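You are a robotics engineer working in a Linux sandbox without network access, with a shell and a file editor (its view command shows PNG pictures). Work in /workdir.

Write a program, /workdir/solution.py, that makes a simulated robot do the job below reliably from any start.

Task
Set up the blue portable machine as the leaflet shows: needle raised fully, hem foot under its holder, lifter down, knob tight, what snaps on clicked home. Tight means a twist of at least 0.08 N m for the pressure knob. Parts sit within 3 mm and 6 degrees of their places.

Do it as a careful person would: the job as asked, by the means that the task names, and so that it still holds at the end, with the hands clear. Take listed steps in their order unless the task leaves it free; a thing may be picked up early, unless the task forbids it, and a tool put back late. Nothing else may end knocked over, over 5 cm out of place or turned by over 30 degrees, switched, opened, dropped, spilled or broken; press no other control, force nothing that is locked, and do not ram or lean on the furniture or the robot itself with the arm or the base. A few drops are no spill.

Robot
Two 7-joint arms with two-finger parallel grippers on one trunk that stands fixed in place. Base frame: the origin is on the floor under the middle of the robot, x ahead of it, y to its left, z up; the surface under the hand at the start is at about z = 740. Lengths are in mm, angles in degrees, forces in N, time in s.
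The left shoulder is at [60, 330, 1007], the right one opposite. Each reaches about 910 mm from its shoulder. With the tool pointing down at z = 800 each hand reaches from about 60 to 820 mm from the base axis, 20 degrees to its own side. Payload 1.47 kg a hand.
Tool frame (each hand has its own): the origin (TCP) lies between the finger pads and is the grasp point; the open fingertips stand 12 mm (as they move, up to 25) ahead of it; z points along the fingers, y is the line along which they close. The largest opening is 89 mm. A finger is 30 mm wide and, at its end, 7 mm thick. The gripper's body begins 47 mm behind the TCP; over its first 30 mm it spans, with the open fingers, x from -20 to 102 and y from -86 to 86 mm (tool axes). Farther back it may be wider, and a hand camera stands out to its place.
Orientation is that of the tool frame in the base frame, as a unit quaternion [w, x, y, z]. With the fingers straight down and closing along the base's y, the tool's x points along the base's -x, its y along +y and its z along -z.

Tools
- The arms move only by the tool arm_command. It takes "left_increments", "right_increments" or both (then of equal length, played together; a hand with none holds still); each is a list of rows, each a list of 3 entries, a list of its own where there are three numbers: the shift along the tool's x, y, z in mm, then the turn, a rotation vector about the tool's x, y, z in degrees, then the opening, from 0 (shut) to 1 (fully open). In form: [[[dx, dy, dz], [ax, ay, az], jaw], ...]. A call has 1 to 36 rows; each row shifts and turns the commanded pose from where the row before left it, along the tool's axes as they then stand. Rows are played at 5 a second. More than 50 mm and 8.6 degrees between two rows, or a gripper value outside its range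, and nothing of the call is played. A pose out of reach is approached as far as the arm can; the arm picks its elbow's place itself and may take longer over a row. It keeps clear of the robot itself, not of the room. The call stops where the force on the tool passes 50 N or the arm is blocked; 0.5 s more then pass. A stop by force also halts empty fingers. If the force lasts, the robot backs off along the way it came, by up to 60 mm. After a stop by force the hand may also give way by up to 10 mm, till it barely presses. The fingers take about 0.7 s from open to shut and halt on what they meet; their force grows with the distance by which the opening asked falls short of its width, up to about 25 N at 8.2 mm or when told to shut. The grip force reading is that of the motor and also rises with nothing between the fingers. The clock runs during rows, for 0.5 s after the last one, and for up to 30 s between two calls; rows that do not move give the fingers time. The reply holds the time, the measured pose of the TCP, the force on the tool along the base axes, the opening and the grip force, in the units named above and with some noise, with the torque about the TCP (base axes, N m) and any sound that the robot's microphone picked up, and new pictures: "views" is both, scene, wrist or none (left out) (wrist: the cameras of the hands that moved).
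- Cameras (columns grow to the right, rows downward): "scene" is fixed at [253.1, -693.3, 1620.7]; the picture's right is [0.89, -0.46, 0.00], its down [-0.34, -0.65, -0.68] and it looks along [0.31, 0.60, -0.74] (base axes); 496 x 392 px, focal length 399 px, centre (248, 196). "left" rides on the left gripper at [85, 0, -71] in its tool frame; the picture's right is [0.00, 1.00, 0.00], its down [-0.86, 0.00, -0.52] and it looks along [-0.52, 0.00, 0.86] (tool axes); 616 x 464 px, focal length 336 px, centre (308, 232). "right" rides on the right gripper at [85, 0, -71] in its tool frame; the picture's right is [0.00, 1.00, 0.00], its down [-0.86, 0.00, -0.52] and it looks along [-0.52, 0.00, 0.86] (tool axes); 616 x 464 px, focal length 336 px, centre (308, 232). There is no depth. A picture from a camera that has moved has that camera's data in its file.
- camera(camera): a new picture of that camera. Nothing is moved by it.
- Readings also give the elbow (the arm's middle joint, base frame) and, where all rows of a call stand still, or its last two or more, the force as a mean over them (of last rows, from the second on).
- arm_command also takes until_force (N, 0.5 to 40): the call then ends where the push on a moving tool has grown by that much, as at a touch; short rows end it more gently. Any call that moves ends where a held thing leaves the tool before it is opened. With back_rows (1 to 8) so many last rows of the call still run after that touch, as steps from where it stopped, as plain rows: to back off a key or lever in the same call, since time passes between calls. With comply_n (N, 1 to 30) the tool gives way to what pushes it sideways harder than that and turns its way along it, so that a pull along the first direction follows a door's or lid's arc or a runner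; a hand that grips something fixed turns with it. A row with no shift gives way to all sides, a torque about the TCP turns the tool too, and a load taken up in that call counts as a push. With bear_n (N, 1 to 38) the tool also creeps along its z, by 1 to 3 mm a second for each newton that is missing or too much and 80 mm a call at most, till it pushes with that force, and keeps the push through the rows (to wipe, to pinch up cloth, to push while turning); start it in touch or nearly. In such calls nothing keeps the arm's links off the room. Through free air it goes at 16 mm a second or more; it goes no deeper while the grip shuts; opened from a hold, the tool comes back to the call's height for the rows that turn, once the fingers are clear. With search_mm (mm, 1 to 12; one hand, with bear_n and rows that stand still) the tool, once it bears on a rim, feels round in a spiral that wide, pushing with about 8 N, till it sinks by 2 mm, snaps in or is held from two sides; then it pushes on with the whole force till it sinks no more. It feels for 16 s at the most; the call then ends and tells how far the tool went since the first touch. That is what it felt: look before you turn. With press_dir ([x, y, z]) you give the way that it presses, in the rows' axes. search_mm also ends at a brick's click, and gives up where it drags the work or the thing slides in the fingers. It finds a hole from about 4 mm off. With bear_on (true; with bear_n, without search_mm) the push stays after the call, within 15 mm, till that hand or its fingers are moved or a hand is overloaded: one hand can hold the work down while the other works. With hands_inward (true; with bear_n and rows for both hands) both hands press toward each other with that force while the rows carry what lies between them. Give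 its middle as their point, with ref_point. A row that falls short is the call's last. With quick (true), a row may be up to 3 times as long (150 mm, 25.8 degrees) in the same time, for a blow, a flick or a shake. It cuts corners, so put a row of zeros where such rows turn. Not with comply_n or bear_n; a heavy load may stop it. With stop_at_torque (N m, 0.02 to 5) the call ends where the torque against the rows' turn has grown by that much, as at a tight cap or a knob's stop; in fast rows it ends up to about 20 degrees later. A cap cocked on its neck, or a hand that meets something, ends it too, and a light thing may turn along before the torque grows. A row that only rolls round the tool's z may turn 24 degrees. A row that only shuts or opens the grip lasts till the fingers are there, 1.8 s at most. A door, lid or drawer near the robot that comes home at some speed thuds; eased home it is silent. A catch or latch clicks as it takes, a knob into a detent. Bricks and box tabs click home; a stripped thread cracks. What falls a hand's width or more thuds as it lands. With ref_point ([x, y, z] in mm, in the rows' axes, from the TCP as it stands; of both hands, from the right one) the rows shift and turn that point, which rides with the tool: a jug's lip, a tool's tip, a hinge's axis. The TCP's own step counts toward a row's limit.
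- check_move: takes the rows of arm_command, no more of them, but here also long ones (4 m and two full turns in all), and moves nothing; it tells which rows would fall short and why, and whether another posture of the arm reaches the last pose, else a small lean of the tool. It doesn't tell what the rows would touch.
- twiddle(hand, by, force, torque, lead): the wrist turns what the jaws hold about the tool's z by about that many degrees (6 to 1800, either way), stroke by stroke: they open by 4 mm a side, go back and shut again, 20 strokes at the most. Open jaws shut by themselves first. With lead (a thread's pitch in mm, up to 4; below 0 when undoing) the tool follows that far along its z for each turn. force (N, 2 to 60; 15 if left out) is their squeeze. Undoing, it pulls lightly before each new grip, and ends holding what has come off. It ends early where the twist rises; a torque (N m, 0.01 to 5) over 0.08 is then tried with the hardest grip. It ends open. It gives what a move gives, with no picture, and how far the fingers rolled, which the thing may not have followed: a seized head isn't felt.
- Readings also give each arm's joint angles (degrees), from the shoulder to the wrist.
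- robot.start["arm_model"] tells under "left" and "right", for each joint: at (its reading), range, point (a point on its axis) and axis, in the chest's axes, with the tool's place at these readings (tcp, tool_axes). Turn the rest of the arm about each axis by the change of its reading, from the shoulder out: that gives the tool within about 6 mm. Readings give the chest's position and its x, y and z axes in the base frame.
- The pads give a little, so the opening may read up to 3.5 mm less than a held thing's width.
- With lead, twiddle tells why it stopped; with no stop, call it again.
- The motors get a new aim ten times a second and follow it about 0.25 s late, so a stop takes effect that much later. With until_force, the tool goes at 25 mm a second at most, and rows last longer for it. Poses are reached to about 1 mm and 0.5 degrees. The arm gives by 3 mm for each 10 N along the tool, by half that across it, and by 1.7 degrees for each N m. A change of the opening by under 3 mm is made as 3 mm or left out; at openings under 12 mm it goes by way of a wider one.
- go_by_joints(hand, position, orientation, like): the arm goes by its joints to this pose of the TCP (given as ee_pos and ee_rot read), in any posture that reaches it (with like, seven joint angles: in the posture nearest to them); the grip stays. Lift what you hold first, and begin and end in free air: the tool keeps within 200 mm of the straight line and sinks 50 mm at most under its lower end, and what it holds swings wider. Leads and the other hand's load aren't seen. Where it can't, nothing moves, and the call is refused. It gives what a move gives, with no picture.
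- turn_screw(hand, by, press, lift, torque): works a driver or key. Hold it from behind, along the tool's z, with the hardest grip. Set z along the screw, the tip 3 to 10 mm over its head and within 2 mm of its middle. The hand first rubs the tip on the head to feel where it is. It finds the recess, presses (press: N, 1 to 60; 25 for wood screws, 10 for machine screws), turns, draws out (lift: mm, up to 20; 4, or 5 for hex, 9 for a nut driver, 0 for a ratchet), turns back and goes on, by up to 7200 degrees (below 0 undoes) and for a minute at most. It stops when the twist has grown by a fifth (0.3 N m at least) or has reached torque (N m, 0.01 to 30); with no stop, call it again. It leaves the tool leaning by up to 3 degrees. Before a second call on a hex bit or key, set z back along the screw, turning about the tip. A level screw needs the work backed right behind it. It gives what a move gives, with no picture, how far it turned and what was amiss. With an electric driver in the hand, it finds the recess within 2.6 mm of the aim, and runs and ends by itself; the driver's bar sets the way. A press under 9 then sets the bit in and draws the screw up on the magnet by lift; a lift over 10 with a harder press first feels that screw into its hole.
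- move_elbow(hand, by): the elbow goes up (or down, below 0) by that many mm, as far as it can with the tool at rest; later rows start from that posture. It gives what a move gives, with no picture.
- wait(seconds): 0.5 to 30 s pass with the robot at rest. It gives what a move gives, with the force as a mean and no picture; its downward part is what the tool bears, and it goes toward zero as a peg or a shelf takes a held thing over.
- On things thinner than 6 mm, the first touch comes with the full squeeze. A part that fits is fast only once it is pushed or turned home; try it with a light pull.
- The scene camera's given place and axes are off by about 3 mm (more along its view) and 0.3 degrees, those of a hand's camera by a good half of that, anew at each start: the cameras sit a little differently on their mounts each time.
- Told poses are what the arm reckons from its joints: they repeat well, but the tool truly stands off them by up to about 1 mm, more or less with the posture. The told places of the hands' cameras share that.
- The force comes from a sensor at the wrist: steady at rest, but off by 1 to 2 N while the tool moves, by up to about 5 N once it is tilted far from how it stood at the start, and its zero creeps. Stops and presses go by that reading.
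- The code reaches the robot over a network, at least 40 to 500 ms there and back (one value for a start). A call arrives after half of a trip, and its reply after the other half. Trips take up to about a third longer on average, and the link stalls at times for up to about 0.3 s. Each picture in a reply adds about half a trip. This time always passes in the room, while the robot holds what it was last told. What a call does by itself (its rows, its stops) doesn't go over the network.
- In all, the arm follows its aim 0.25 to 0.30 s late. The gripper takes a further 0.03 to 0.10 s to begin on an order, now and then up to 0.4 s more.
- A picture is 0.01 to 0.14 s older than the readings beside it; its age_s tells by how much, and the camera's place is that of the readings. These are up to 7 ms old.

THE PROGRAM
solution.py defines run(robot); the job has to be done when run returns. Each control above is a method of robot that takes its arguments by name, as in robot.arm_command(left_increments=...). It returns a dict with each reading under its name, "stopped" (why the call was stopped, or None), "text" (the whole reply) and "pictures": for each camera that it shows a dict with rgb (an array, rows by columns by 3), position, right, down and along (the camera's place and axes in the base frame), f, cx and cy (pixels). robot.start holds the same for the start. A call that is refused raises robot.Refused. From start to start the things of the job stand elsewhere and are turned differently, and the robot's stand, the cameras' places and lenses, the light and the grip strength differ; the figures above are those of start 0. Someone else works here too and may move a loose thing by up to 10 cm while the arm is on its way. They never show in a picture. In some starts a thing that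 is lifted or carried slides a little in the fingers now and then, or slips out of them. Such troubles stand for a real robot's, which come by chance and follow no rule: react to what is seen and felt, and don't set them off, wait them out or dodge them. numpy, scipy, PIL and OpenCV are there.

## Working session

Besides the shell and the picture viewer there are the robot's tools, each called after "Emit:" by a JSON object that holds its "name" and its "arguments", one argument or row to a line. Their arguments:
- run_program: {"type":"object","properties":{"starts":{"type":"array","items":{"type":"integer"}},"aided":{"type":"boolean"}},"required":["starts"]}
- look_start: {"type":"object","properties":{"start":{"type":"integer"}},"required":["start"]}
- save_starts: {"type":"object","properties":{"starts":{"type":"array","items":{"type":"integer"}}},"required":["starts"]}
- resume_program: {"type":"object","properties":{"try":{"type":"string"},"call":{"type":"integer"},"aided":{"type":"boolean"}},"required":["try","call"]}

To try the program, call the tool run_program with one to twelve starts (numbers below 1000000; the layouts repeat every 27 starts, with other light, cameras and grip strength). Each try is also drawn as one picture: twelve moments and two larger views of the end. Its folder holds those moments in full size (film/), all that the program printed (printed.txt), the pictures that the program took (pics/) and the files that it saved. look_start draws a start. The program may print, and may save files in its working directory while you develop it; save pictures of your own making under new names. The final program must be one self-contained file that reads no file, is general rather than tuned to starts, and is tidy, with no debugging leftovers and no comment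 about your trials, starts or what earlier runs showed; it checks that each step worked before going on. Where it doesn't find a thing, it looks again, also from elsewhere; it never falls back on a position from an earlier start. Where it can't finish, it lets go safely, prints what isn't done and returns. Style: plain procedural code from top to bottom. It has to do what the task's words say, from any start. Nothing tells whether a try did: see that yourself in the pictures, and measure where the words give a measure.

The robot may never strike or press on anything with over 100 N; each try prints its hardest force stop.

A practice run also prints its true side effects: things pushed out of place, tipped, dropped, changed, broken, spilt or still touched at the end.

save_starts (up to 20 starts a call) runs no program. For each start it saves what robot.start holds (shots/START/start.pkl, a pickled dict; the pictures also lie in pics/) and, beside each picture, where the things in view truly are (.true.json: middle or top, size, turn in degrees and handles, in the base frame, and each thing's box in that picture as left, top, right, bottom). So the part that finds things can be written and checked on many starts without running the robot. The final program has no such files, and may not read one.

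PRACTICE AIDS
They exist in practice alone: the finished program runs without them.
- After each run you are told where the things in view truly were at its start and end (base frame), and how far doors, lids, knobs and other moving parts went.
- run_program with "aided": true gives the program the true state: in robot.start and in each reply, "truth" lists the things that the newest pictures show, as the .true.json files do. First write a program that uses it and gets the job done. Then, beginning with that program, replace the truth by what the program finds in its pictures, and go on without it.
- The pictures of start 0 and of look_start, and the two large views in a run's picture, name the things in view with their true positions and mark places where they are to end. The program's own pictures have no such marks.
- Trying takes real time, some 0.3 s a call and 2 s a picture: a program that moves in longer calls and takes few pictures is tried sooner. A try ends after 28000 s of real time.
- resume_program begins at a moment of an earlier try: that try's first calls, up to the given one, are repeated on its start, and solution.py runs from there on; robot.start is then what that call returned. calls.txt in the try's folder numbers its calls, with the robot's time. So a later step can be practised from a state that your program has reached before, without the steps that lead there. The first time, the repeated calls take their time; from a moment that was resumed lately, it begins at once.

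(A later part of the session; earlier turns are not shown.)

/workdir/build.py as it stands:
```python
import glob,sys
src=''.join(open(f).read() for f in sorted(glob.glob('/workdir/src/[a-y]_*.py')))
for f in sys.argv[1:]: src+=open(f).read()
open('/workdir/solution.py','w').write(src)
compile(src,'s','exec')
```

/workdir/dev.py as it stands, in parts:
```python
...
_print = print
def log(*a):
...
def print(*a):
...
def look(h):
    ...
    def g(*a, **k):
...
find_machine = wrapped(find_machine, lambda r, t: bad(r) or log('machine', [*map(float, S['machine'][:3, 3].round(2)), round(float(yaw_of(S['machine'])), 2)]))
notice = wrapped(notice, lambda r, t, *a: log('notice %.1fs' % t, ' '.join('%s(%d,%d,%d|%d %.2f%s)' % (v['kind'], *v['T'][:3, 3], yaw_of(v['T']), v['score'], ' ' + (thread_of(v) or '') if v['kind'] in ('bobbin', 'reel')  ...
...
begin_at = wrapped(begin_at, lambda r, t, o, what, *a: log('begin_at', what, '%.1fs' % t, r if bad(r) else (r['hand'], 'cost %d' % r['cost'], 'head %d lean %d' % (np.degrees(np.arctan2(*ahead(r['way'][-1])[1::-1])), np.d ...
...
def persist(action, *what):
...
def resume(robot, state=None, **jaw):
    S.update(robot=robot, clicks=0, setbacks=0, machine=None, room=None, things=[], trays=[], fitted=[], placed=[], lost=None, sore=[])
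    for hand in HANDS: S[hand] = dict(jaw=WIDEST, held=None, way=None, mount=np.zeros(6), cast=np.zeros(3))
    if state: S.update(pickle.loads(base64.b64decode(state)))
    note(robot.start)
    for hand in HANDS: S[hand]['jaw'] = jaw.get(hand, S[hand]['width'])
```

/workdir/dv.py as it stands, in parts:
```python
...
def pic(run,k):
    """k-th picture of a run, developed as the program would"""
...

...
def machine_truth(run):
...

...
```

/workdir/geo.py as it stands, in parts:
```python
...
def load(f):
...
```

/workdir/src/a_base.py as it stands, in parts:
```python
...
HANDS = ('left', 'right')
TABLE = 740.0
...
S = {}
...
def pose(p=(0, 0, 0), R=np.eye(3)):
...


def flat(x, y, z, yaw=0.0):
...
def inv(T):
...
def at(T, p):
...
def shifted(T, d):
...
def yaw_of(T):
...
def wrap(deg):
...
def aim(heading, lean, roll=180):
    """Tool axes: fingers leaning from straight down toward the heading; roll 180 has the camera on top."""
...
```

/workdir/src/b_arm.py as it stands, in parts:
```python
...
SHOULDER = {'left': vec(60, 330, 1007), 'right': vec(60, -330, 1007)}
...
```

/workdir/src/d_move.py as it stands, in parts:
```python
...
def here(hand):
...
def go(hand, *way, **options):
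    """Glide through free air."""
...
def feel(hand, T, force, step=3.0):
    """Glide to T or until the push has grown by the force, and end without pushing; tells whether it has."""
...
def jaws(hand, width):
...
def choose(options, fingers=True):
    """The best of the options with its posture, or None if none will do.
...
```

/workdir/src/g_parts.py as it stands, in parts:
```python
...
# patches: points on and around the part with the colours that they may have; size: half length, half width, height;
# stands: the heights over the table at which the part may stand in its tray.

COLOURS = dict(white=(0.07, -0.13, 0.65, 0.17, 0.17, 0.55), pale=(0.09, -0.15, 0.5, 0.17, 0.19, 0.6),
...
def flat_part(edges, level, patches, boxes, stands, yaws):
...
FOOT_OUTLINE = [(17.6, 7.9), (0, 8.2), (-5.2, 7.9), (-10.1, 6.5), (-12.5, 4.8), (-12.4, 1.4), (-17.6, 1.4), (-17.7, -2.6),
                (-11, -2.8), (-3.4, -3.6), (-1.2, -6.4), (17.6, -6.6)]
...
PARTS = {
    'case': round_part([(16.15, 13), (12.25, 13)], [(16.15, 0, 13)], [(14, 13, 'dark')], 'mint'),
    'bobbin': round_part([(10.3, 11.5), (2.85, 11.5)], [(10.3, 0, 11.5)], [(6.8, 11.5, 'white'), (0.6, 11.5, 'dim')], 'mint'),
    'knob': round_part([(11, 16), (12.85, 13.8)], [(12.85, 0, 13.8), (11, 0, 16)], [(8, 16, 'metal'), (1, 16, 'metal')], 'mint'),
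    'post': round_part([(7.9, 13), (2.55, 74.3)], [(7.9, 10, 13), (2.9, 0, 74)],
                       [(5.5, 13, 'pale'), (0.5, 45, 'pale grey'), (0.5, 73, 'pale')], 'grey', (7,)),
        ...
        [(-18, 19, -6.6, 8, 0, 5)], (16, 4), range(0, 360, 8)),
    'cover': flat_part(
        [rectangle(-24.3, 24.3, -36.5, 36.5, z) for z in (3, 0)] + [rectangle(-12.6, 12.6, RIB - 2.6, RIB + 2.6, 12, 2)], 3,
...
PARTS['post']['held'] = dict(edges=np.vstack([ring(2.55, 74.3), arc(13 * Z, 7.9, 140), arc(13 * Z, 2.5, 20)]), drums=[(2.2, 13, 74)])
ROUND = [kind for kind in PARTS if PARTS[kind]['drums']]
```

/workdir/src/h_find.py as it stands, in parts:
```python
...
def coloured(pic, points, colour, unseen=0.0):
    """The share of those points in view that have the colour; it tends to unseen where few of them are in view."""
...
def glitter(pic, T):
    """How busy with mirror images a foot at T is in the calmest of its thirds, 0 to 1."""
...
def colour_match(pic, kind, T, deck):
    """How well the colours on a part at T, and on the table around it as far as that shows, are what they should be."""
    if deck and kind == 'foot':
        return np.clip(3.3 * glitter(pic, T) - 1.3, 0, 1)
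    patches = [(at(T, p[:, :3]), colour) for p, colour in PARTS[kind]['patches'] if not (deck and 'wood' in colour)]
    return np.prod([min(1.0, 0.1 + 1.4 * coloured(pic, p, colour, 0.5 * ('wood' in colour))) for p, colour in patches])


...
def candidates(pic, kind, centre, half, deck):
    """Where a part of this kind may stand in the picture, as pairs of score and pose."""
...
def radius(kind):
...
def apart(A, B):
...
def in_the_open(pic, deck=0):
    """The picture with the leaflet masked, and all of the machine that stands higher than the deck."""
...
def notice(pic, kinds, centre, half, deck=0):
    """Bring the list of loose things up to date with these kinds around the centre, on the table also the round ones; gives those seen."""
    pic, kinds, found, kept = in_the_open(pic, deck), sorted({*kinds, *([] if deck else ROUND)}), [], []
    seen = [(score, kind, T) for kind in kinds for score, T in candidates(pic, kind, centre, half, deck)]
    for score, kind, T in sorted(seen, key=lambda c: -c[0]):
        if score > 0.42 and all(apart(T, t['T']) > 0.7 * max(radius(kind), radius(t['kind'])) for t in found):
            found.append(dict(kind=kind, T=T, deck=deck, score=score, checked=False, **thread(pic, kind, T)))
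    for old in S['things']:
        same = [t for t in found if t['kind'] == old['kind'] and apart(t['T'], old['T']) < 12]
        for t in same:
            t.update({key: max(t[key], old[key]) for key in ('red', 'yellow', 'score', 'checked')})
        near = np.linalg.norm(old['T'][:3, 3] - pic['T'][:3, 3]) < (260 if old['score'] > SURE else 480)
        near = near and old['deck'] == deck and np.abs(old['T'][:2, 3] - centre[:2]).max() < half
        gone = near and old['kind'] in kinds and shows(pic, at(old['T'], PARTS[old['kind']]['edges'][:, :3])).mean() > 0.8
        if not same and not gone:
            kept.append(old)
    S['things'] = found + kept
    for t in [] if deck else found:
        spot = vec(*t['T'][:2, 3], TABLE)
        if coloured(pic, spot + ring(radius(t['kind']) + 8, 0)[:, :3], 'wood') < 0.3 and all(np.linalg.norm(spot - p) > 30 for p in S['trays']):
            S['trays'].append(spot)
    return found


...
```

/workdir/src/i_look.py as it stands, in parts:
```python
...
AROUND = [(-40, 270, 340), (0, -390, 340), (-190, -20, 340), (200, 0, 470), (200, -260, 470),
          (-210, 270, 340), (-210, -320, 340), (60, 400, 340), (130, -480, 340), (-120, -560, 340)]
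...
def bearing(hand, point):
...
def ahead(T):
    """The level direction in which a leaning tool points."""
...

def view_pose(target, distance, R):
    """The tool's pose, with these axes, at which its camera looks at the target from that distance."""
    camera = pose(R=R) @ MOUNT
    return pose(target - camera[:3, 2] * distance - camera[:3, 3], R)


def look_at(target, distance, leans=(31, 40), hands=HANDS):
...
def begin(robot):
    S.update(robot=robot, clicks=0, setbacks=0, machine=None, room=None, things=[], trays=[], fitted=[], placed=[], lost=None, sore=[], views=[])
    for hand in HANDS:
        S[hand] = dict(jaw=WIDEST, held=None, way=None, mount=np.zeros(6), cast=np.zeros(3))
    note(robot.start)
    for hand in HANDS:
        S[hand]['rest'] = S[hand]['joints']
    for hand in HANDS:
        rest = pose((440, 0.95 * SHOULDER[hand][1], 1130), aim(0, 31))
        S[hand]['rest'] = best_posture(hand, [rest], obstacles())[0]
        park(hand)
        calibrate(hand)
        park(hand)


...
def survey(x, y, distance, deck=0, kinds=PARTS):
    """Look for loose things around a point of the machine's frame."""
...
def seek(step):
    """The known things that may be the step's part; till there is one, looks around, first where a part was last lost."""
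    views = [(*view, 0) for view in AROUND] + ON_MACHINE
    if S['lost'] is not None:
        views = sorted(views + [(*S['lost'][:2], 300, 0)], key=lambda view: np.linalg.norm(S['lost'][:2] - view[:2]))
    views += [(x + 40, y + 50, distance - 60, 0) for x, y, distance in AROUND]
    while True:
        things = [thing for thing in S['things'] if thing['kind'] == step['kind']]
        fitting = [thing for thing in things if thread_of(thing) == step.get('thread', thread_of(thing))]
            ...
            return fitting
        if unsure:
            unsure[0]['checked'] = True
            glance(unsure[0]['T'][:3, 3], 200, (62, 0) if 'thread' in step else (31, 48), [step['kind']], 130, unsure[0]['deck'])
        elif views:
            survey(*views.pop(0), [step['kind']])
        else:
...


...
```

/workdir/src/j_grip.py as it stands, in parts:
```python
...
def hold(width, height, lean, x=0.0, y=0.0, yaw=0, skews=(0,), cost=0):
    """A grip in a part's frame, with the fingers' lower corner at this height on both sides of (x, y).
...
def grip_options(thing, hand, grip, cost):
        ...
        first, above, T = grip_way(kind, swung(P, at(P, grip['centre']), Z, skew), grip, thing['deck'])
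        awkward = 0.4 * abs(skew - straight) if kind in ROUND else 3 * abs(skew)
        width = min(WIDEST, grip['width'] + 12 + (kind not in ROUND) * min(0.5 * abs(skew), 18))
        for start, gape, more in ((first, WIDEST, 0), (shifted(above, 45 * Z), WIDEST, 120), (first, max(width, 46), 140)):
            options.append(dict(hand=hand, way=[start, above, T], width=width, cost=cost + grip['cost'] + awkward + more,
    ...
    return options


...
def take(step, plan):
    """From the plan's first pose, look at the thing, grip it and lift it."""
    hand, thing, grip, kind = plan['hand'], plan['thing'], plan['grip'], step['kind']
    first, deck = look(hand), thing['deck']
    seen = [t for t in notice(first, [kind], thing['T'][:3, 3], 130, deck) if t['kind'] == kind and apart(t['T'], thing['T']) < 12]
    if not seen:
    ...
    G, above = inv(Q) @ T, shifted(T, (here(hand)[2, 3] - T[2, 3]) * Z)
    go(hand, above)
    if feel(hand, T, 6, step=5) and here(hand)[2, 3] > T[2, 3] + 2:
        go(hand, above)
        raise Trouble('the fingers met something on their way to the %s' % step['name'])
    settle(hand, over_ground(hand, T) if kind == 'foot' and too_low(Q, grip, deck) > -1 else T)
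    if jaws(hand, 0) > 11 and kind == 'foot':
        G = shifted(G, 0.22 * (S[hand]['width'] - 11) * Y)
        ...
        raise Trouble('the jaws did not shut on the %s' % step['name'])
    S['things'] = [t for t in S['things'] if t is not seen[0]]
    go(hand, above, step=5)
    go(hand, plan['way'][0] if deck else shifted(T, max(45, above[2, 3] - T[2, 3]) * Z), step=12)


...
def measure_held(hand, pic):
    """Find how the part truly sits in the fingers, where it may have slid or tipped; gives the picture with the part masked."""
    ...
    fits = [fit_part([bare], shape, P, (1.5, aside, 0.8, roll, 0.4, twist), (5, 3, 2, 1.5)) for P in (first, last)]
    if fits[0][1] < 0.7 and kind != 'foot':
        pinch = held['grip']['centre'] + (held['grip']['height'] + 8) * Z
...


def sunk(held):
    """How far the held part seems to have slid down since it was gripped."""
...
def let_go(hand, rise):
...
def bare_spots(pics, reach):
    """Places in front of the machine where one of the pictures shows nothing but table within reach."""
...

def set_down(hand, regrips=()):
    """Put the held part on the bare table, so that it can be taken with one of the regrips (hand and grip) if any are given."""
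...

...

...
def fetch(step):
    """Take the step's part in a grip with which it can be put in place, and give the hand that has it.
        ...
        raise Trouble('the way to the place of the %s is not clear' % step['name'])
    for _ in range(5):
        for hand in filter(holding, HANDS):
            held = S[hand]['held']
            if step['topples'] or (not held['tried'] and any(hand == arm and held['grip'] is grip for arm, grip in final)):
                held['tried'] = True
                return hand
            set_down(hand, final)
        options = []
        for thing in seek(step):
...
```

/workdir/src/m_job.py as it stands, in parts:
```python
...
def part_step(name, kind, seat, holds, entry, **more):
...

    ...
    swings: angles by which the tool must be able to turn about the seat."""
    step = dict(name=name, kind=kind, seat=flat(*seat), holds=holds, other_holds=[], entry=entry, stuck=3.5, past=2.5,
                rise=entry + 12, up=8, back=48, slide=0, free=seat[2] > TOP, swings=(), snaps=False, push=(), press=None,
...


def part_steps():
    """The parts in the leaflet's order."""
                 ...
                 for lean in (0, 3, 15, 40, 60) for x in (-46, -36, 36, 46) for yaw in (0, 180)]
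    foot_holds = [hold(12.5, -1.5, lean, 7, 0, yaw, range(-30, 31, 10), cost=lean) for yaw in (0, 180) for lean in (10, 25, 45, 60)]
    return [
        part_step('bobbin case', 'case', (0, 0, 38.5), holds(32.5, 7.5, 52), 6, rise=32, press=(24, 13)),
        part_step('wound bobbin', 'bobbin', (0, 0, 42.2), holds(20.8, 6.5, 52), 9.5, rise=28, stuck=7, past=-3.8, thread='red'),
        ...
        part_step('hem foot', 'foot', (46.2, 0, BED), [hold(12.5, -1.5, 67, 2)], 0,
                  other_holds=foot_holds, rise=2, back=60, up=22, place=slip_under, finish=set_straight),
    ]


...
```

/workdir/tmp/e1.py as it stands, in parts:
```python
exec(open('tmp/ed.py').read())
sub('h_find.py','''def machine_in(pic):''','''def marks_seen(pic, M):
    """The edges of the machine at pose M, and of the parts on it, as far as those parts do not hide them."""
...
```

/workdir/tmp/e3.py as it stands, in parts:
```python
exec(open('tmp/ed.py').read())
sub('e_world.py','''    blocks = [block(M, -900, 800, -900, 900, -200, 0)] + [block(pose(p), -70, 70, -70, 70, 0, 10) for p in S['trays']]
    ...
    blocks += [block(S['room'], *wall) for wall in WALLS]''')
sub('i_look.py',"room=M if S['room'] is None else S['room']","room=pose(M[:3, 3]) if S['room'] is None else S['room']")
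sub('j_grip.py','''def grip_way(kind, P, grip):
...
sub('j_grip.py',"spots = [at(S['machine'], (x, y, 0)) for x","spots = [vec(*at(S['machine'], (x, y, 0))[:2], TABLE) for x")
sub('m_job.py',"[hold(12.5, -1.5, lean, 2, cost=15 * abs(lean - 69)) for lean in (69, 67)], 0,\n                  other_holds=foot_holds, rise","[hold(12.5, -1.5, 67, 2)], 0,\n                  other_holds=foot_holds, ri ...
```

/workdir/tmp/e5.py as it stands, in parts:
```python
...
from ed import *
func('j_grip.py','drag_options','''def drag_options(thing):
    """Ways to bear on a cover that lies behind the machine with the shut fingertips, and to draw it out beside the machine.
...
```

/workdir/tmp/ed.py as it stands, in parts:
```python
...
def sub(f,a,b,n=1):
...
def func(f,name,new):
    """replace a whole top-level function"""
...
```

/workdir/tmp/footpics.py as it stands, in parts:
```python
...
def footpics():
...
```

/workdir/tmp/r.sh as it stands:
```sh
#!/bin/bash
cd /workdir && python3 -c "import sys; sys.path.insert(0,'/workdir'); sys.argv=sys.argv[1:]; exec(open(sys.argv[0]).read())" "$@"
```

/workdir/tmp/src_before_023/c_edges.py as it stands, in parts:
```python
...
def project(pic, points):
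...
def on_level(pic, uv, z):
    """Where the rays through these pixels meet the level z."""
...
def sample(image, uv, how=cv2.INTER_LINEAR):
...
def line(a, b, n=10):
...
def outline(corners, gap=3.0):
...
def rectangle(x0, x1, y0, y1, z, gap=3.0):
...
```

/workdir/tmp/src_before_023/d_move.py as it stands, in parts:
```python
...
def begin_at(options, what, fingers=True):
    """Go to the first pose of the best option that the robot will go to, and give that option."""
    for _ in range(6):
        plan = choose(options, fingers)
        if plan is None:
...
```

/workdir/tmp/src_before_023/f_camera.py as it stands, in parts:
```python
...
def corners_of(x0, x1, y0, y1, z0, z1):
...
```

View /workdir/tmp/o.png

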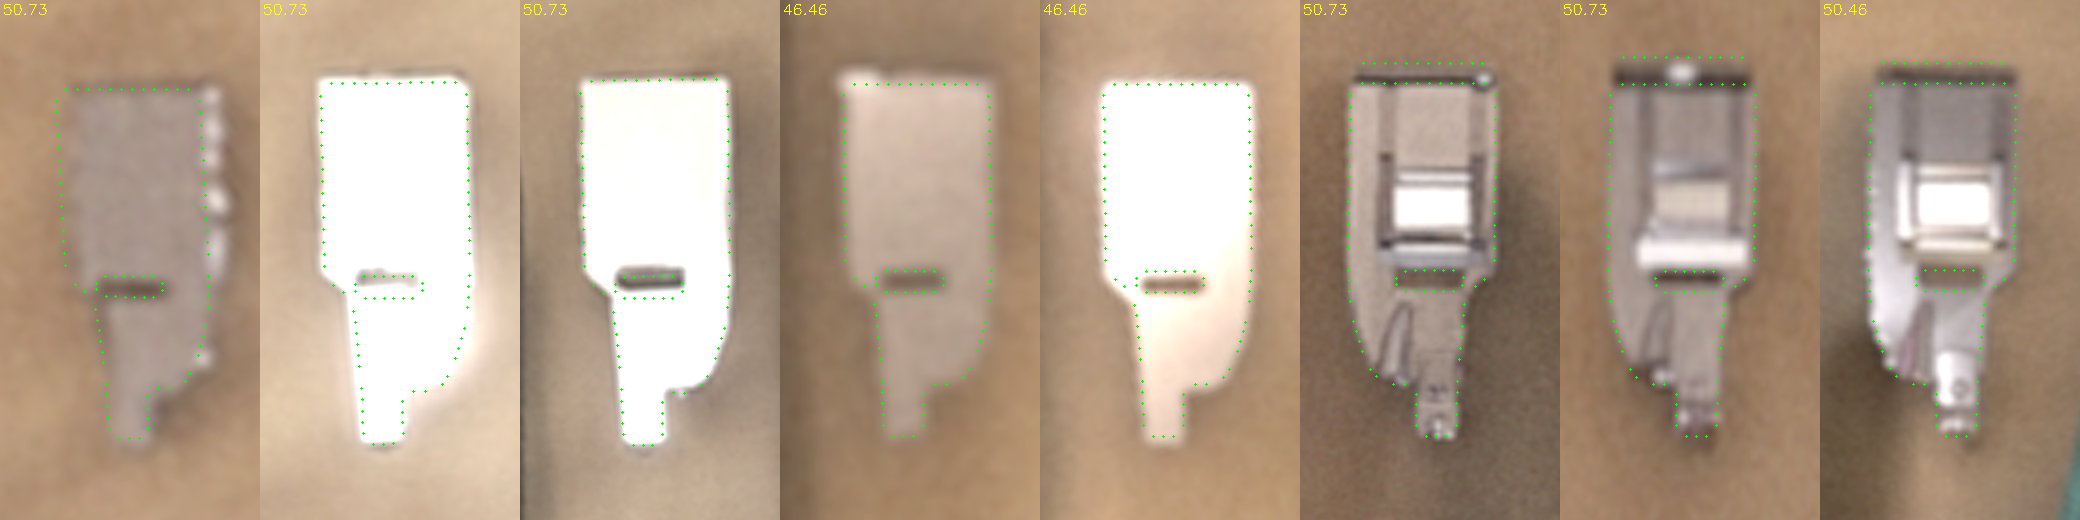

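```bash
cd /workdir; cp -r src tmp/src_before_sole; cat tmp/ed.py; cat > tmp/e70.py <<'E'
exec(open('tmp/ed.py').read())
sub('g_parts.py',"""    'cover': flat_part(""","""    'sole': flat_part(
        [outline([(x, -y, 4.5) for x, y in FOOT_OUTLINE], 1.2), rectangle(-3.2, -1.1, -3.4, 3.3, 4.5, 1)], 4.5,
        [(rectangle(2, 15, -6, 3, 4.5), 'metal'), (line((-5, 1, 4.5), (-15, 0.5, 4.5)), 'metal')]
        + [(line(a, b), 'mint wood') for a, b in (((-18, -13, 2), (22, -13, 2)), ((-18, 11, 2), (22, 11, 2)), ((24, -10, 4), (24, 8, 4)))],
        [(-18, 19, -8, 6.6, 0, 5)], (4,), range(0, 360, 8)),
    'cover': flat_part(""")
sub('g_parts.py',"# stands: the heights over the table at which the part may stand in its tray.\n","# stands: the heights over the table at which the part may stand in its tray. A sole is the foot lying on its back.\n")
sub('g_parts.py',"ROUND = [kind for kind in PARTS if PARTS[kind]['drums']]\n","ROUND = [kind for kind in PARTS if PARTS[kind]['drums']]\nFEET = ['foot', 'sole']\n")
sub('h_find.py',"if deck and kind == 'foot':","if deck and kind in FEET:")
sub('i_look.py',"thing['kind'] == step['kind']]","thing['kind'] in step['kinds']]")
sub('i_look.py',"(31, 48), [step['kind']], 130","(31, 48), step['kinds'], 130")
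sub('i_look.py',"survey(*views.pop(0), [step['kind']])","survey(*views.pop(0), step['kinds'])")
sub('i_look.py',"sore=[], views=[])","sore=[], missed=[], views=[])")
sub('m_job.py',"step = dict(name=name, kind=kind, seat","step = dict(name=name, kind=kind, kinds=[kind], seat")
sub('m_job.py',"other_holds=foot_holds, rise=2","kinds=FEET, other_holds=foot_holds, rise=2")
sub('m_job.py',"""for lean in (10, 25, 45, 60)]
""","""for lean in (10, 25, 45, 60)]
    foot_holds += [hold(36, -1.5, lean, 0.7, 0, yaw, cost=120 + lean) for yaw in (90, -90) for lean in (10, 25, 45, 60)]
""")
sub('j_grip.py',"""        awkward = 0.4 * abs(skew - straight) if kind in ROUND else 3 * abs(skew)
""","""        awkward = 0.4 * abs(skew - straight) if kind in ROUND else 3 * abs(skew)
        awkward += 350 * any(apart(P, M) < 12 and abs(T[:3, 1] @ M[:3, 1]) > 0.85 for M in S['missed'])
""")
sub('j_grip.py',"""    hand, thing, grip, kind = plan['hand'], plan['thing'], plan['grip'], step['kind']
    first, deck = look(hand), thing['deck']
    seen = [t for t in notice(first, [kind], thing""","""    hand, thing, grip = plan['hand'], plan['thing'], plan['grip']
    first, kind, deck = look(hand), thing['kind'], thing['deck']
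    seen = [t for t in notice(first, step['kinds'], thing""")
sub('j_grip.py',"""    go(hand, above)
    if feel(hand, T, 6, step=5) and""","""    go(hand, above)
    S['missed'].append(pose(Q[:3, 3], T[:3, :3]))
    if feel(hand, T, 6, step=5) and""")
sub('j_grip.py',"if jaws(hand, 0) > 11 and kind == 'foot':","if 11 < jaws(hand, 0) < 17 and kind == 'foot':")
sub('j_grip.py',"""    S['things'] = [t for t in S['things'] if t is not seen[0]]
""","""    S.update(things=[t for t in S['things'] if t is not seen[0]], missed=[])
""")
sub('j_grip.py','''    """From the plan's first pose, look at the thing, grip it and lift it."""''','''    """From the plan's first pose, look at the thing, grip it and lift it; the jaws' line is shunned there if that fails."""''')
sub('j_grip.py',"if fits[0][1] < 0.7 and kind != 'foot':","if fits[0][1] < 0.7 and kind not in FEET:")
func('j_grip.py','set_down','''def to_bare_place(hand, ways):
    """Take the held part over the bare table, to the best of the options that ways(spot) gives; gives that option."""
    held, options = S[hand]['held'], []
    lean = min(40, lean_of(held['G']))

    def views():
        if not S['setbacks']:
            yield S['views']
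        for y in (30, -150, 200):
            yield [measure_held(hand, look_at(at(S['machine'], (-170 - 3 * (lean - 31), y, 0)), 380, (lean,), (hand,)))]

    for pics in views():
        spots = bare_spots(pics, radius(held['kind']) + 22)
        options += [dict(option, hand=hand, width=held['width'] + 7) for spot in spots for option in ways(spot)]
        if choose(options):
            break
    return begin_at(options, 'a bare place on the table')


def set_down(hand, regrips=()):
    """Put the held part on the bare table, so that it can be taken with one of the regrips (hand and grip) if any are given."""
    held = S[hand]['held']
    kind = held['kind']

    def askew(arm, T):
        return abs(wrap(np.degrees(np.arctan2(*ahead(T)[1::-1])) - bearing(arm, T[:3, 3])))

    def test(option):
        thing = dict(kind=kind, T=option['P'], deck=0)
        plan = choose([o for arm, grip in regrips for o in grip_options(thing, arm, grip, 0)])
        return not regrips or (plan is not None and plan['cost'] < 250)

    def ways(spot):
        for P in [flat(*spot, yaw) for yaw in range(0, 360, 20)]:
            T = P @ held['G']
            costs = [askew(arm, P @ grip['G']) * (kind not in ROUND) + 0.3 * abs(np.linalg.norm((spot - SHOULDER[arm])[:2]) - 520)
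                     for arm, grip in regrips]
            if askew(hand, T) < 110 or lean_of(T) < 20:
                yield dict(way=[shifted(T, 40 * Z), T], cost=1.5 * min(costs, default=0), P=P, test=test)

    plan = to_bare_place(hand, ways)
    measure_held(hand, look(hand))
    T = plan['P'] @ held['G']
    go(hand, shifted(T, 22 * Z))
    feel(hand, shifted(T, -(sunk(held) + 3) * Z), 4)
    P = here(hand) @ inv(held['G'])
    let_go(hand, PARTS[kind]['size'][2] + 15)
    S['things'].append({**held['thing'], 'deck': 0, 'T': flat(*P[:2, 3], TABLE, yaw_of(P))})


def turn_over(hand):
    """Stand the held foot, which lay on its back, on its heel on the bare table, tipped so that it sinks on its sole when let go."""
    def ways(spot):
        for heading in range(0, 360, 20):
            T = pose(spot + 31 * Z, aim(heading, -42))
            yield dict(way=[shifted(T, 40 * Z), T], cost=abs(spot[0] - S['machine'][0, 3] + 190))

    T = to_bare_place(hand, ways)['way'][1]
    go(hand, shifted(T, 15 * Z))
    feel(hand, T, 3)
    let_go(hand, 45)
    S['lost'] = at(inv(S['machine']), T[:3, 3])
''')
sub('j_grip.py',"""            if step['topples'] or (not held['tried'] and any(hand == arm and held['grip'] is grip for arm, grip in final)):
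                held['tried'] = True
                return hand
            set_down(hand, final)
""","""            if held['kind'] == 'sole' and any(held['grip'] is grip for grip in step['holds']):
                turn_over(hand)
            elif step['topples'] or (not held['tried'] and any(hand == arm and held['grip'] is grip for arm, grip in final)):
                held['tried'] = True
                return hand
            else:
                set_down(hand, final)
""")
sub('j_grip.py',"    for _ in range(5):\n        for hand in filter","    for _ in range(6):\n        for hand in filter")
sub('i_look.py','''def view_pose(''','''def lean_of(T):
    return np.degrees(np.arccos(min(1, -T[2, 2])))


def view_pose(''')
E
python3 tmp/e70.py && python3 build.py && python3 chk.py 1; sed -i "s/lost=None, sore=\[\])/lost=None, sore=[], missed=[], views=[])/" dev.py
```

```text
import re,sys
def sub(f,a,b,n=1):
    p='/workdir/src/'+f if not f.startswith('/') else f; s=open(p).read()
    assert s.count(a)>=1,(f,a)
    assert n!=1 or s.count(a)==1,(f,a,s.count(a))
    open(p,'w').write(s.replace(a,b))
def func(f,name,new):
    """replace a whole top-level function"""
    p='/workdir/src/'+f; s=open(p).read()
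    m=re.search(r'^def %s\(.*?(?=^\S|\Z)'%name,s,re.S|re.M)
    assert m,(f,name)
    tail=re.search(r'\n*\Z',m.group(0)).group(0)
    open(p,'w').write(s[:m.start()]+(new.strip('\n')+tail if new.strip() else '')+s[m.end():])
unused {'run'}
```

```bash
cd /workdir; cat > tmp/t63.py <<'E'
exec(open('tmp/footpics.py').read())
import time
def setup(r):
    M=machine_truth(r)
    S.update(machine=M,room=pose(M[:3,3]),things=[],trays=[],fitted=[],placed=[],lost=None,sore=[],missed=[],setbacks=0)
def cands(r,k):
    p=pic(r,k); c=on_level(p,p['centre'],TABLE); p=in_the_open(p)
    return {kind:sorted([(round(s,2),T[:3,3].round().tolist()) for s,T in candidates(p,kind,c,260,0) if s>0.35],reverse=True)[:3] for kind in FEET}
for r,ks in (('50.73',(10,11,14,15,26,27)),('46.46',(102,103)),('50.46',(10,11))):
    setup(r)
    for k in ks: print(r,k,cands(r,k))
for d in sorted(glob.glob('runs/04[67]_*')):
    r='%d.%s'%(int(d[5:8]),d.split('start')[1]); setup(r)
    for k in range(2,6):
        c=cands(r,k)
        if c['sole'] or c['foot']: print(r,k,c)
E
tmp/r.sh tmp/t63.py | sed 's/np.float64//g; s/\.0\b//g'
```

```text
50.73 10 {'foot': [((0.56), [497, 154, 749]), ((0.37), [411, 311, 756]), ((0.36), [412, 319, 755])], 'sole': [((0.67), [499, 157, 740])]}
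50.73 11 {'foot': [((0.54), [497, 158, 749])], 'sole': [((0.93), [500, 158, 743])]}
50.73 14 {'foot': [((0.76), [459, 26, 753])], 'sole': [((0.69), [461, 27, 742])]}
50.73 15 {'foot': [((0.52), [456, 34, 752])], 'sole': [((0.55), [459, 30, 743]), ((0.44), [454, 30, 743]), ((0.43), [460, 25, 743])]}
50.73 26 {'foot': [((0.43), [413, 318, 756])], 'sole': [((0.35), [412, 318, 745])]}
50.73 27 {'foot': [], 'sole': []}
46.46 102 {'foot': [((0.5), [542, 144, 751])], 'sole': [((0.7), [544, 145, 743])]}
46.46 103 {'foot': [((0.52), [542, 146, 750])], 'sole': [((0.78), [544, 146, 744])]}
50.46 10 {'foot': [((0.65), [463, 233, 751])], 'sole': [((0.4), [463, 232, 740]), ((0.38), [460, 233, 742])]}
50.46 11 {'foot': [((0.79), [465, 234, 743]), ((0.43), [461, 234, 751])], 'sole': [((0.53), [464, 231, 740])]}
46.32 4 {'foot': [((0.68), [519, 239, 755])], 'sole': []}
46.36 3 {'foot': [], 'sole': [((0.39), [492, 378, 745])]}
46.36 5 {'foot': [((0.83), [505, 451, 760])], 'sole': [((0.65), [502, 453, 746])]}
46.38 2 {'foot': [((0.49), [499, 296, 756])], 'sole': [((0.62), [498, 305, 743])]}
46.38 3 {'foot': [((0.69), [500, 296, 754]), ((0.38), [515, 220, 756])], 'sole': []}
46.38 5 {'foot': [((0.7), [499, 294, 754]), ((0.55), [504, 296, 757])], 'sole': [((0.6), [497, 295, 743]), ((0.52), [504, 297, 744]), ((0.35), [462, 264, 745])]}
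46.39 2 {'foot': [((0.62), [522, 284, 754])], 'sole': [((0.6), [522, 289, 742])]}
46.39 3 {'foot': [((0.7), [525, 287, 754])], 'sole': [((0.64), [530, 294, 743])]}
46.39 5 {'foot': [((0.8), [524, 286, 757])], 'sole': [((0.68), [525, 286, 745]), ((0.56), [531, 286, 741])]}
46.40 3 {'foot': [((0.37), [588, 288, 756])], 'sole': []}
46.40 5 {'foot': [((0.72), [591, 365, 758])], 'sole': [((0.62), [591, 366, 746])]}
46.41 3 {'foot': [((0.39), [570, 284, 757])], 'sole': []}
46.41 5 {'foot': [((0.63), [574, 363, 756])], 'sole': [((0.5), [574, 366, 742]), ((0.46), [578, 363, 744])]}
46.42 3 {'foot': [((0.7), [440, 446, 754])], 'sole': []}
46.42 5 {'foot': [((0.81), [439, 445, 757]), ((0.4), [445, 446, 756])], 'sole': [((0.63), [435, 446, 745]), ((0.42), [403, 408, 744]), ((0.39), [442, 446, 746])]}
46.46 3 {'foot': [((0.37), [412, 310, 756])], 'sole': []}
46.46 5 {'foot': [((0.84), [428, 388, 759])], 'sole': [((0.51), [426, 391, 746])]}
46.48 4 {'foot': [((0.37), [428, -38, 757])], 'sole': [((0.36), [481, 208, 744])]}
46.50 3 {'foot': [((0.72), [547, 439, 755]), ((0.41), [549, 361, 756])], 'sole': [((0.69), [551, 446, 744])]}
46.50 5 {'foot': [((0.82), [545, 438, 758])], 'sole': [((0.67), [546, 438, 745])]}
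47.52 2 {'foot': [((0.54), [587, 289, 756])], 'sole': [((0.51), [589, 294, 743])]}
47.52 3 {'foot': [((0.66), [588, 291, 755])], 'sole': [((0.66), [594, 299, 743])]}
47.52 5 {'foot': [((0.83), [588, 290, 756])], 'sole': [((0.66), [588, 291, 744]), ((0.38), [544, 272, 745]), ((0.37), [550, 203, 744])]}
47.53 2 {'foot': [((0.36), [384, -152, 755])], 'sole': []}
47.53 3 {'foot': [((0.4), [525, 330, 756])], 'sole': [((0.36), [531, 335, 744])]}
47.53 5 {'foot': [((0.7), [523, 408, 757])], 'sole': [((0.49), [522, 409, 743])]}
47.54 2 {'foot': [((0.65), [563, 303, 755])], 'sole': [((0.54), [562, 309, 744])]}
47.54 3 {'foot': [((0.38), [589, 233, 756])], 'sole': [((0.37), [655, 267, 744])]}
47.54 5 {'foot': [((0.67), [566, 303, 757])], 'sole': [((0.55), [564, 305, 743])]}
47.55 3 {'foot': [((0.4), [479, 337, 757])], 'sole': []}
47.55 5 {'foot': [((0.78), [499, 409, 756])], 'sole': [((0.64), [499, 412, 746]), ((0.37), [495, 414, 744])]}
47.56 4 {'foot': [((0.73), [476, 225, 755])], 'sole': [((0.67), [478, 232, 744])]}
47.64 3 {'foot': [((0.35), [484, 229, 756])], 'sole': []}
47.64 5 {'foot': [((0.72), [473, 304, 754]), ((0.54), [480, 305, 755])], 'sole': [((0.62), [472, 305, 742]), ((0.56), [478, 306, 744])]}
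47.71 5 {'foot': [((0.84), [486, 383, 761])], 'sole': [((0.63), [483, 385, 746]), ((0.36), [460, 260, 743])]}
47.73 3 {'foot': [((0.41), [410, 311, 756])], 'sole': []}
47.73 5 {'foot': [((0.88), [427, 388, 760])], 'sole': [((0.65), [425, 391, 748]), ((0.4), [361, 336, 743])]}
47.78 3 {'foot': [((0.73), [487, 287, 754]), ((0.48), [493, 290, 756]), ((0.38), [412, -123, 755])], 'sole': [((0.63), [488, 294, 743])]}
47.78 5 {'foot': [((0.83), [484, 285, 755]), ((0.54), [493, 288, 755])], 'sole': [((0.68), [482, 286, 746]), ((0.63), [487, 286, 744]), ((0.36), [570, 183, 743])]}
47.84 5 {'foot': [((0.76), [526, 426, 758])], 'sole': [((0.59), [524, 427, 745]), ((0.57), [527, 428, 745]), ((0.37), [473, 382, 744])]}
```

```bash
cd /workdir; cat > tmp/t64.py <<'E'
exec(open('tmp/t63.py').read().split("def cands")[0])
def stat(p,T):
    pts=np.array([(x,y,4.5) for x in np.arange(2,14,1.) for y in np.arange(-4,2.6,1)])
    v=sample(p['tone'],project(p,at(T,pts)))[:,2]
    A=np.c_[pts[:,:2],np.ones(len(pts))]; r=v-A@np.linalg.lstsq(A,v,rcond=None)[0]
    return round(float(v.std()),3),round(float(r.std()),3)
def cands(r,k):
    p=pic(r,k); c=on_level(p,p['centre'],TABLE); p=in_the_open(p)
    return sorted([(round(float(s),2),stat(p,T),round(float(glitter(p,T@flat(0,0,2.5))),2)) for s,T in candidates(p,'sole',c,260,0) if s>0.42],reverse=True)[:1]
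for r,ks in (('50.73',(10,11,12,14,15,16,8,9,20,21,24,25)),('46.46',(102,103)),('50.46',(10,11,12))):
    setup(r)
    for k in ks: print(r,k,cands(r,k))
for d in sorted(glob.glob('runs/04[67]_*')):
    r='%d.%s'%(int(d[5:8]),d.split('start')[1]); setup(r)
    print(r,[cands(r,k) for k in range(2,6)])
E
tmp/r.sh tmp/t64.py
```

```text
50.73 10 [(0.67, (0.01, 0.01), 0.12)]
50.73 11 [(0.93, (0.023, 0.015), 0.23)]
50.73 12 [(0.95, (0.015, 0.006), 0.23)]
50.73 14 [(0.69, (0.201, 0.102), 0.25)]
50.73 15 [(0.55, (0.335, 0.179), 0.38)]
50.73 16 [(0.49, (0.435, 0.252), 0.46)]
50.73 8 [(0.55, (0.158, 0.093), 0.48)]
50.73 9 [(0.51, (0.256, 0.247), 0.45)]
50.73 20 [(0.53, (0.376, 0.162), 0.6)]
50.73 21 [(0.53, (0.418, 0.202), 0.57)]
50.73 24 [(0.58, (0.441, 0.19), 0.49)]
50.73 25 [(0.57, (0.193, 0.159), 0.61)]
46.46 102 [(0.7, (0.051, 0.009), 0.27)]
46.46 103 [(0.78, (0.016, 0.012), 0.2)]
50.46 10 []
50.46 11 [(0.53, (0.23, 0.167), 0.51)]
50.46 12 [(0.51, (0.379, 0.159), 0.54)]
46.32 [[], [], [], []]
46.36 [[], [], [], [(0.65, (0.092, 0.078), 0.36)]]
46.38 [[(0.62, (0.116, 0.083), 0.22)], [], [], [(0.6, (0.222, 0.167), 0.41)]]
46.39 [[(0.6, (0.138, 0.077), 0.23)], [(0.64, (0.093, 0.053), 0.49)], [], [(0.68, (0.135, 0.13), 0.53)]]
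46.40 [[], [], [], [(0.62, (0.11, 0.104), 0.38)]]
46.41 [[], [], [], [(0.5, (0.207, 0.162), 0.26)]]
46.42 [[], [], [], [(0.63, (0.066, 0.045), 0.4)]]
46.46 [[], [], [], [(0.51, (0.146, 0.139), 0.41)]]
46.48 [[], [], [], []]
46.50 [[], [(0.69, (0.12, 0.089), 0.51)], [], [(0.67, (0.071, 0.058), 0.39)]]
47.52 [[(0.51, (0.045, 0.045), 0.2)], [(0.66, (0.119, 0.085), 0.39)], [], [(0.66, (0.136, 0.123), 0.5)]]
47.53 [[], [], [], [(0.49, (0.12, 0.105), 0.44)]]
47.54 [[(0.54, (0.067, 0.042), 0.3)], [], [], [(0.55, (0.195, 0.144), 0.39)]]
47.55 [[], [], [], [(0.64, (0.097, 0.085), 0.44)]]
47.56 [[], [], [(0.67, (0.068, 0.066), 0.33)], []]
47.64 [[], [], [], [(0.62, (0.118, 0.089), 0.38)]]
47.71 [[], [], [], [(0.63, (0.103, 0.103), 0.41)]]
47.73 [[], [], [], [(0.65, (0.075, 0.042), 0.4)]]
47.78 [[], [(0.63, (0.11, 0.072), 0.38)], [], [(0.68, (0.213, 0.118), 0.54)]]
47.84 [[], [], [], [(0.59, (0.093, 0.087), 0.33)]]
```

```bash
cd /workdir; cat > tmp/e71.py <<'E'
exec(open('tmp/ed.py').read())
sub('g_parts.py',"[(rectangle(2, 15, -6, 3, 4.5), 'metal'), (line((-5, 1, 4.5)","[(np.vstack([line((1, y, 4.5), (14, y, 4.5)) for y in (-4, -2, 0, 2)]), 'metal'), (line((-5, 1, 4.5)")
sub('h_find.py',"""    return np.prod([min(1.0, 0.1 + 1.4 * coloured(pic, p, colour, 0.5 * ('wood' in colour))) for p, colour in patches])
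""","""    even = np.clip(1.25 - 6 * sample(pic['tone'], project(pic, patches[0][0]))[:, 2].std(), 0, 1) if kind == 'sole' else 1
    return even * np.prod([min(1.0, 0.1 + 1.4 * coloured(pic, p, colour, 0.5 * ('wood' in colour))) for p, colour in patches])
""")
sub('h_find.py','''    """How well the colours on a part at T, and on the table around it as far as that shows, are what they should be."""''',
'''    """How well the colours on a part at T, and on the table around it as far as that shows, are what they should be; a sole is even."""''')
E
python3 tmp/e71.py; tmp/r.sh tmp/t63.py | sed 's/np.float64//g; s/\.0\b//g' | grep -v "'sole': \[\]"
```

```text
50.73 10 {'foot': [((0.56), [497, 154, 749]), ((0.37), [411, 311, 756]), ((0.36), [412, 319, 755])], 'sole': [((0.67), [499, 157, 740])]}
50.73 11 {'foot': [((0.54), [497, 158, 749])], 'sole': [((0.93), [500, 158, 743])]}
46.46 102 {'foot': [((0.5), [542, 144, 751])], 'sole': [((0.66), [544, 145, 743])]}
46.46 103 {'foot': [((0.52), [542, 146, 750])], 'sole': [((0.78), [544, 146, 744])]}
46.36 5 {'foot': [((0.83), [505, 451, 760])], 'sole': [((0.45), [502, 453, 746])]}
46.38 5 {'foot': [((0.7), [499, 294, 754]), ((0.55), [504, 296, 757])], 'sole': [((0.35), [462, 264, 745])]}
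46.39 3 {'foot': [((0.7), [525, 287, 754])], 'sole': [((0.4), [530, 294, 743])]}
46.40 5 {'foot': [((0.72), [591, 365, 758])], 'sole': [((0.37), [591, 366, 746])]}
46.41 5 {'foot': [((0.63), [574, 363, 756])], 'sole': [((0.37), [578, 363, 744])]}
46.42 5 {'foot': [((0.81), [439, 445, 757]), ((0.4), [445, 446, 756])], 'sole': [((0.52), [435, 446, 745]), ((0.4), [403, 408, 744])]}
46.50 5 {'foot': [((0.82), [545, 438, 758])], 'sole': [((0.53), [546, 438, 745]), ((0.42), [505, 423, 744]), ((0.42), [504, 410, 745])]}
47.52 2 {'foot': [((0.54), [587, 289, 756])], 'sole': [((0.48), [589, 294, 743])]}
47.52 5 {'foot': [((0.83), [588, 290, 756])], 'sole': [((0.38), [544, 272, 745]), ((0.37), [550, 203, 744]), ((0.36), [550, 209, 743])]}
47.54 2 {'foot': [((0.65), [563, 303, 755])], 'sole': [((0.45), [562, 309, 744])]}
47.54 5 {'foot': [((0.67), [566, 303, 757])], 'sole': [((0.36), [655, 205, 742]), ((0.36), [551, 224, 744])]}
47.55 5 {'foot': [((0.78), [499, 409, 756])], 'sole': [((0.36), [499, 412, 746])]}
47.56 4 {'foot': [((0.73), [476, 225, 755])], 'sole': [((0.55), [478, 232, 744])]}
47.71 5 {'foot': [((0.84), [486, 383, 761])], 'sole': [((0.37), [483, 385, 746]), ((0.36), [460, 260, 743])]}
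47.73 5 {'foot': [((0.88), [427, 388, 760])], 'sole': [((0.51), [425, 391, 748]), ((0.4), [361, 336, 743])]}
47.78 5 {'foot': [((0.83), [484, 285, 755]), ((0.54), [493, 288, 755])], 'sole': [((0.38), [452, 251, 744]), ((0.35), [570, 183, 743]), ((0.35), [467, 211, 744])]}
47.84 5 {'foot': [((0.76), [526, 426, 758])], 'sole': [((0.41), [527, 428, 745]), ((0.39), [524, 427, 745]), ((0.37), [473, 382, 744])]}
```

```bash
cd /workdir; cat > tmp/e72.py <<'E'
exec(open('tmp/ed.py').read())
sub('h_find.py',"""    pic, kinds, found, kept = in_the_open(pic, deck), sorted({*kinds, *([] if deck else ROUND)}), [], []
""","""    pic, found, kept = in_the_open(pic, deck), [], []
    kinds = [kind for kind in PARTS if (kind in kinds or (kind in ROUND and not deck)) and (kind != 'sole' or S['lost'] is not None)]
""")
E
python3 tmp/e72.py; cat > tmp/t65.py <<'E'
from dv import *
import time
S.update(pickle.load(open(sys.argv[1],'rb'))); S.update(missed=[],things=[],sore=[],setbacks=0)
for h in HANDS: S[h]['joints']=S[h]['rest']
step=part_steps()[-1]; M=S['machine']; rng=np.random.default_rng(1)
print(M[:3,3],len(S['trays']))
n=0; res=[]
while n<40:
    side=rng.random()<0.7
    gap=rng.uniform(0,15); yaw=rng.uniform(0,360)
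    c=at(flat(0,0,0,yaw),corners_of(-18,19,-6.6,8,0,5))
    P=M@(flat(-37-gap-c[:,0].max(),rng.uniform(-120,100),0,yaw) if side else flat(rng.uniform(-30,100),102+gap-c[:,1].min(),0,yaw))
    thing=dict(kind='foot',T=P,deck=0,score=1); S['things']=[thing]; n+=1
    out=[]
    for holds in (step['holds']+step['other_holds'][:8],step['other_holds'][8:]):
        plan=choose([o for h in HANDS for g in holds for o in grip_options(thing,h,g,0 if g is step['holds'][0] else 400)])
        out.append(plan and (plan['hand'][0],int(plan['cost']),int(lean_of(plan['way'][-1]))))
    print('front' if side else 'left ',at(inv(M),P[:3,3])[:2].round(),'gap %d yaw %d'%(gap,yaw%180),out)
E
ls runs/047_start73/state_07*; tmp/r.sh tmp/t65.py runs/047_start73/state_0726.pkl
```

```text
runs/047_start73/state_0726.pkl
[593.2   87.66 740.53] 13
front [-68.  89.] gap 14 yaw 51 [('l', 76, 67), ('l', 692, 45)]
front [-59. -30.] gap 6 yaw 117 [('r', 636, 59), ('l', 658, 59)]
front [-46.  -2.] gap 0 yaw 91 [None, ('r', 667, 59)]
front [-61. -20.] gap 11 yaw 109 [('l', 604, 59), ('r', 633, 59)]
front [-55. -62.] gap 6 yaw 73 [None, ('l', 657, 59)]
left  [ 97. 116.] gap 4 yaw 174 [None, ('l', 634, 59)]
left  [  6. 125.] gap 10 yaw 14 [None, ('l', 632, 59)]
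front [-70. -95.] gap 14 yaw 5 [('r', 465, 45), None]
front [-68.  82.] gap 11 yaw 40 [('l', 462, 45), ('l', 634, 45)]
front [ -64. -106.] gap 7 yaw 165 [('l', 459, 45), None]
front [-69. -63.] gap 12 yaw 33 [('r', 452, 45), None]
left  [ 68. 119.] gap 7 yaw 3 [None, ('l', 636, 59)]
front [-64.  53.] gap 12 yaw 65 [('l', 549, 59), ('r', 627, 59)]
front [ -62. -102.] gap 12 yaw 68 [('l', 595, 59), ('r', 626, 59)]
left  [ 31. 133.] gap 12 yaw 135 [('l', 524, 45), None]
front [-54.  38.] gap 0 yaw 52 [('l', 534, 59), None]
left  [ 53. 125.] gap 4 yaw 77 [('l', 469, 45), None]
left  [ 33. 135.] gap 14 yaw 54 [('l', 461, 24), ('l', 686, 59)]
left  [-27. 125.] gap 6 yaw 32 [('l', 628, 59), ('l', 610, 45)]
front [-67.  75.] gap 13 yaw 117 [('l', 540, 59), ('l', 622, 45)]
front [-51. -73.] gap 3 yaw 96 [None, ('r', 656, 59)]
left  [ -9. 123.] gap 0 yaw 117 [('l', 595, 59), None]
front [-56. -81.] gap 4 yaw 68 [('l', 598, 59), ('l', 659, 59)]
front [-45. -27.] gap 0 yaw 94 [None, None]
front [-64.  40.] gap 9 yaw 136 [('l', 486, 45), ('l', 652, 59)]
front [-62.  19.] gap 6 yaw 132 [('l', 555, 59), ('l', 660, 59)]
left  [ -4. 120.] gap 5 yaw 15 [None, ('l', 658, 59)]
left  [-20. 124.] gap 3 yaw 92 [('l', 434, 9), None]
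front [-62. -92.] gap 11 yaw 71 [('l', 582, 59), ('r', 621, 59)]
front [-59. -20.] gap 6 yaw 59 [('l', 537, 59), ('r', 661, 59)]
front [-60. -40.] gap 12 yaw 81 [None, ('l', 612, 59)]
front [-61. -75.] gap 5 yaw 39 [('l', 72, 67), None]
front [-55.   7.] gap 4 yaw 112 [('l', 626, 59), ('r', 675, 59)]
left  [ 69. 134.] gap 11 yaw 104 [('l', 69, 67), None]
front [-65. -10.] gap 13 yaw 68 [('l', 556, 59), ('r', 613, 59)]
front [-55. -91.] gap 7 yaw 76 [None, ('l', 648, 59)]
front [-60.  49.] gap 11 yaw 106 [('l', 607, 59), ('l', 640, 59)]
front [-60. -32.] gap 2 yaw 167 [('r', 102, 67), None]
front [-68.  41.] gap 12 yaw 44 [('l', 73, 67), ('l', 640, 45)]
front [-52.  65.] gap 5 yaw 83 [None, ('r', 659, 59)]
```

```bash
cd /workdir; cat > x15.py <<'E'
def run(robot):
    foot = part_steps()[-1]
    try:
        begin(robot)
        notice(find_machine(), PARTS, S['machine'][:3, 3], 450)
        S['views'] = [survey(*AROUND[k]) for k in (2, 0)]
        def flip(step):
            hand = fetch(step); log('UPRIGHT IN HAND', S[hand]['width'])
            turn_over(hand)
        def by_ends(step):
            if not any(map(holding, HANDS)):
                take(step, begin_at([o for t in seek(step) for h in HANDS for g in step['other_holds'][8:] if lean_of(g['G']) > 40 for o in grip_options(t, h, g, 0)], 'ends'))
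                log('BY ENDS', [S[h]['width'] for h in HANDS])
            hand = fetch(step); log('UPRIGHT IN HAND', S[hand]['width'])
            set_down(hand)
        for action in (flip, flip, by_ends, by_ends):
            persist(action, foot)
    except Exception:
        print(traceback.format_exc())
    _print('\n' * 2000)
E
python3 build.py dev.py x15.py
```

```text
(no output)
```

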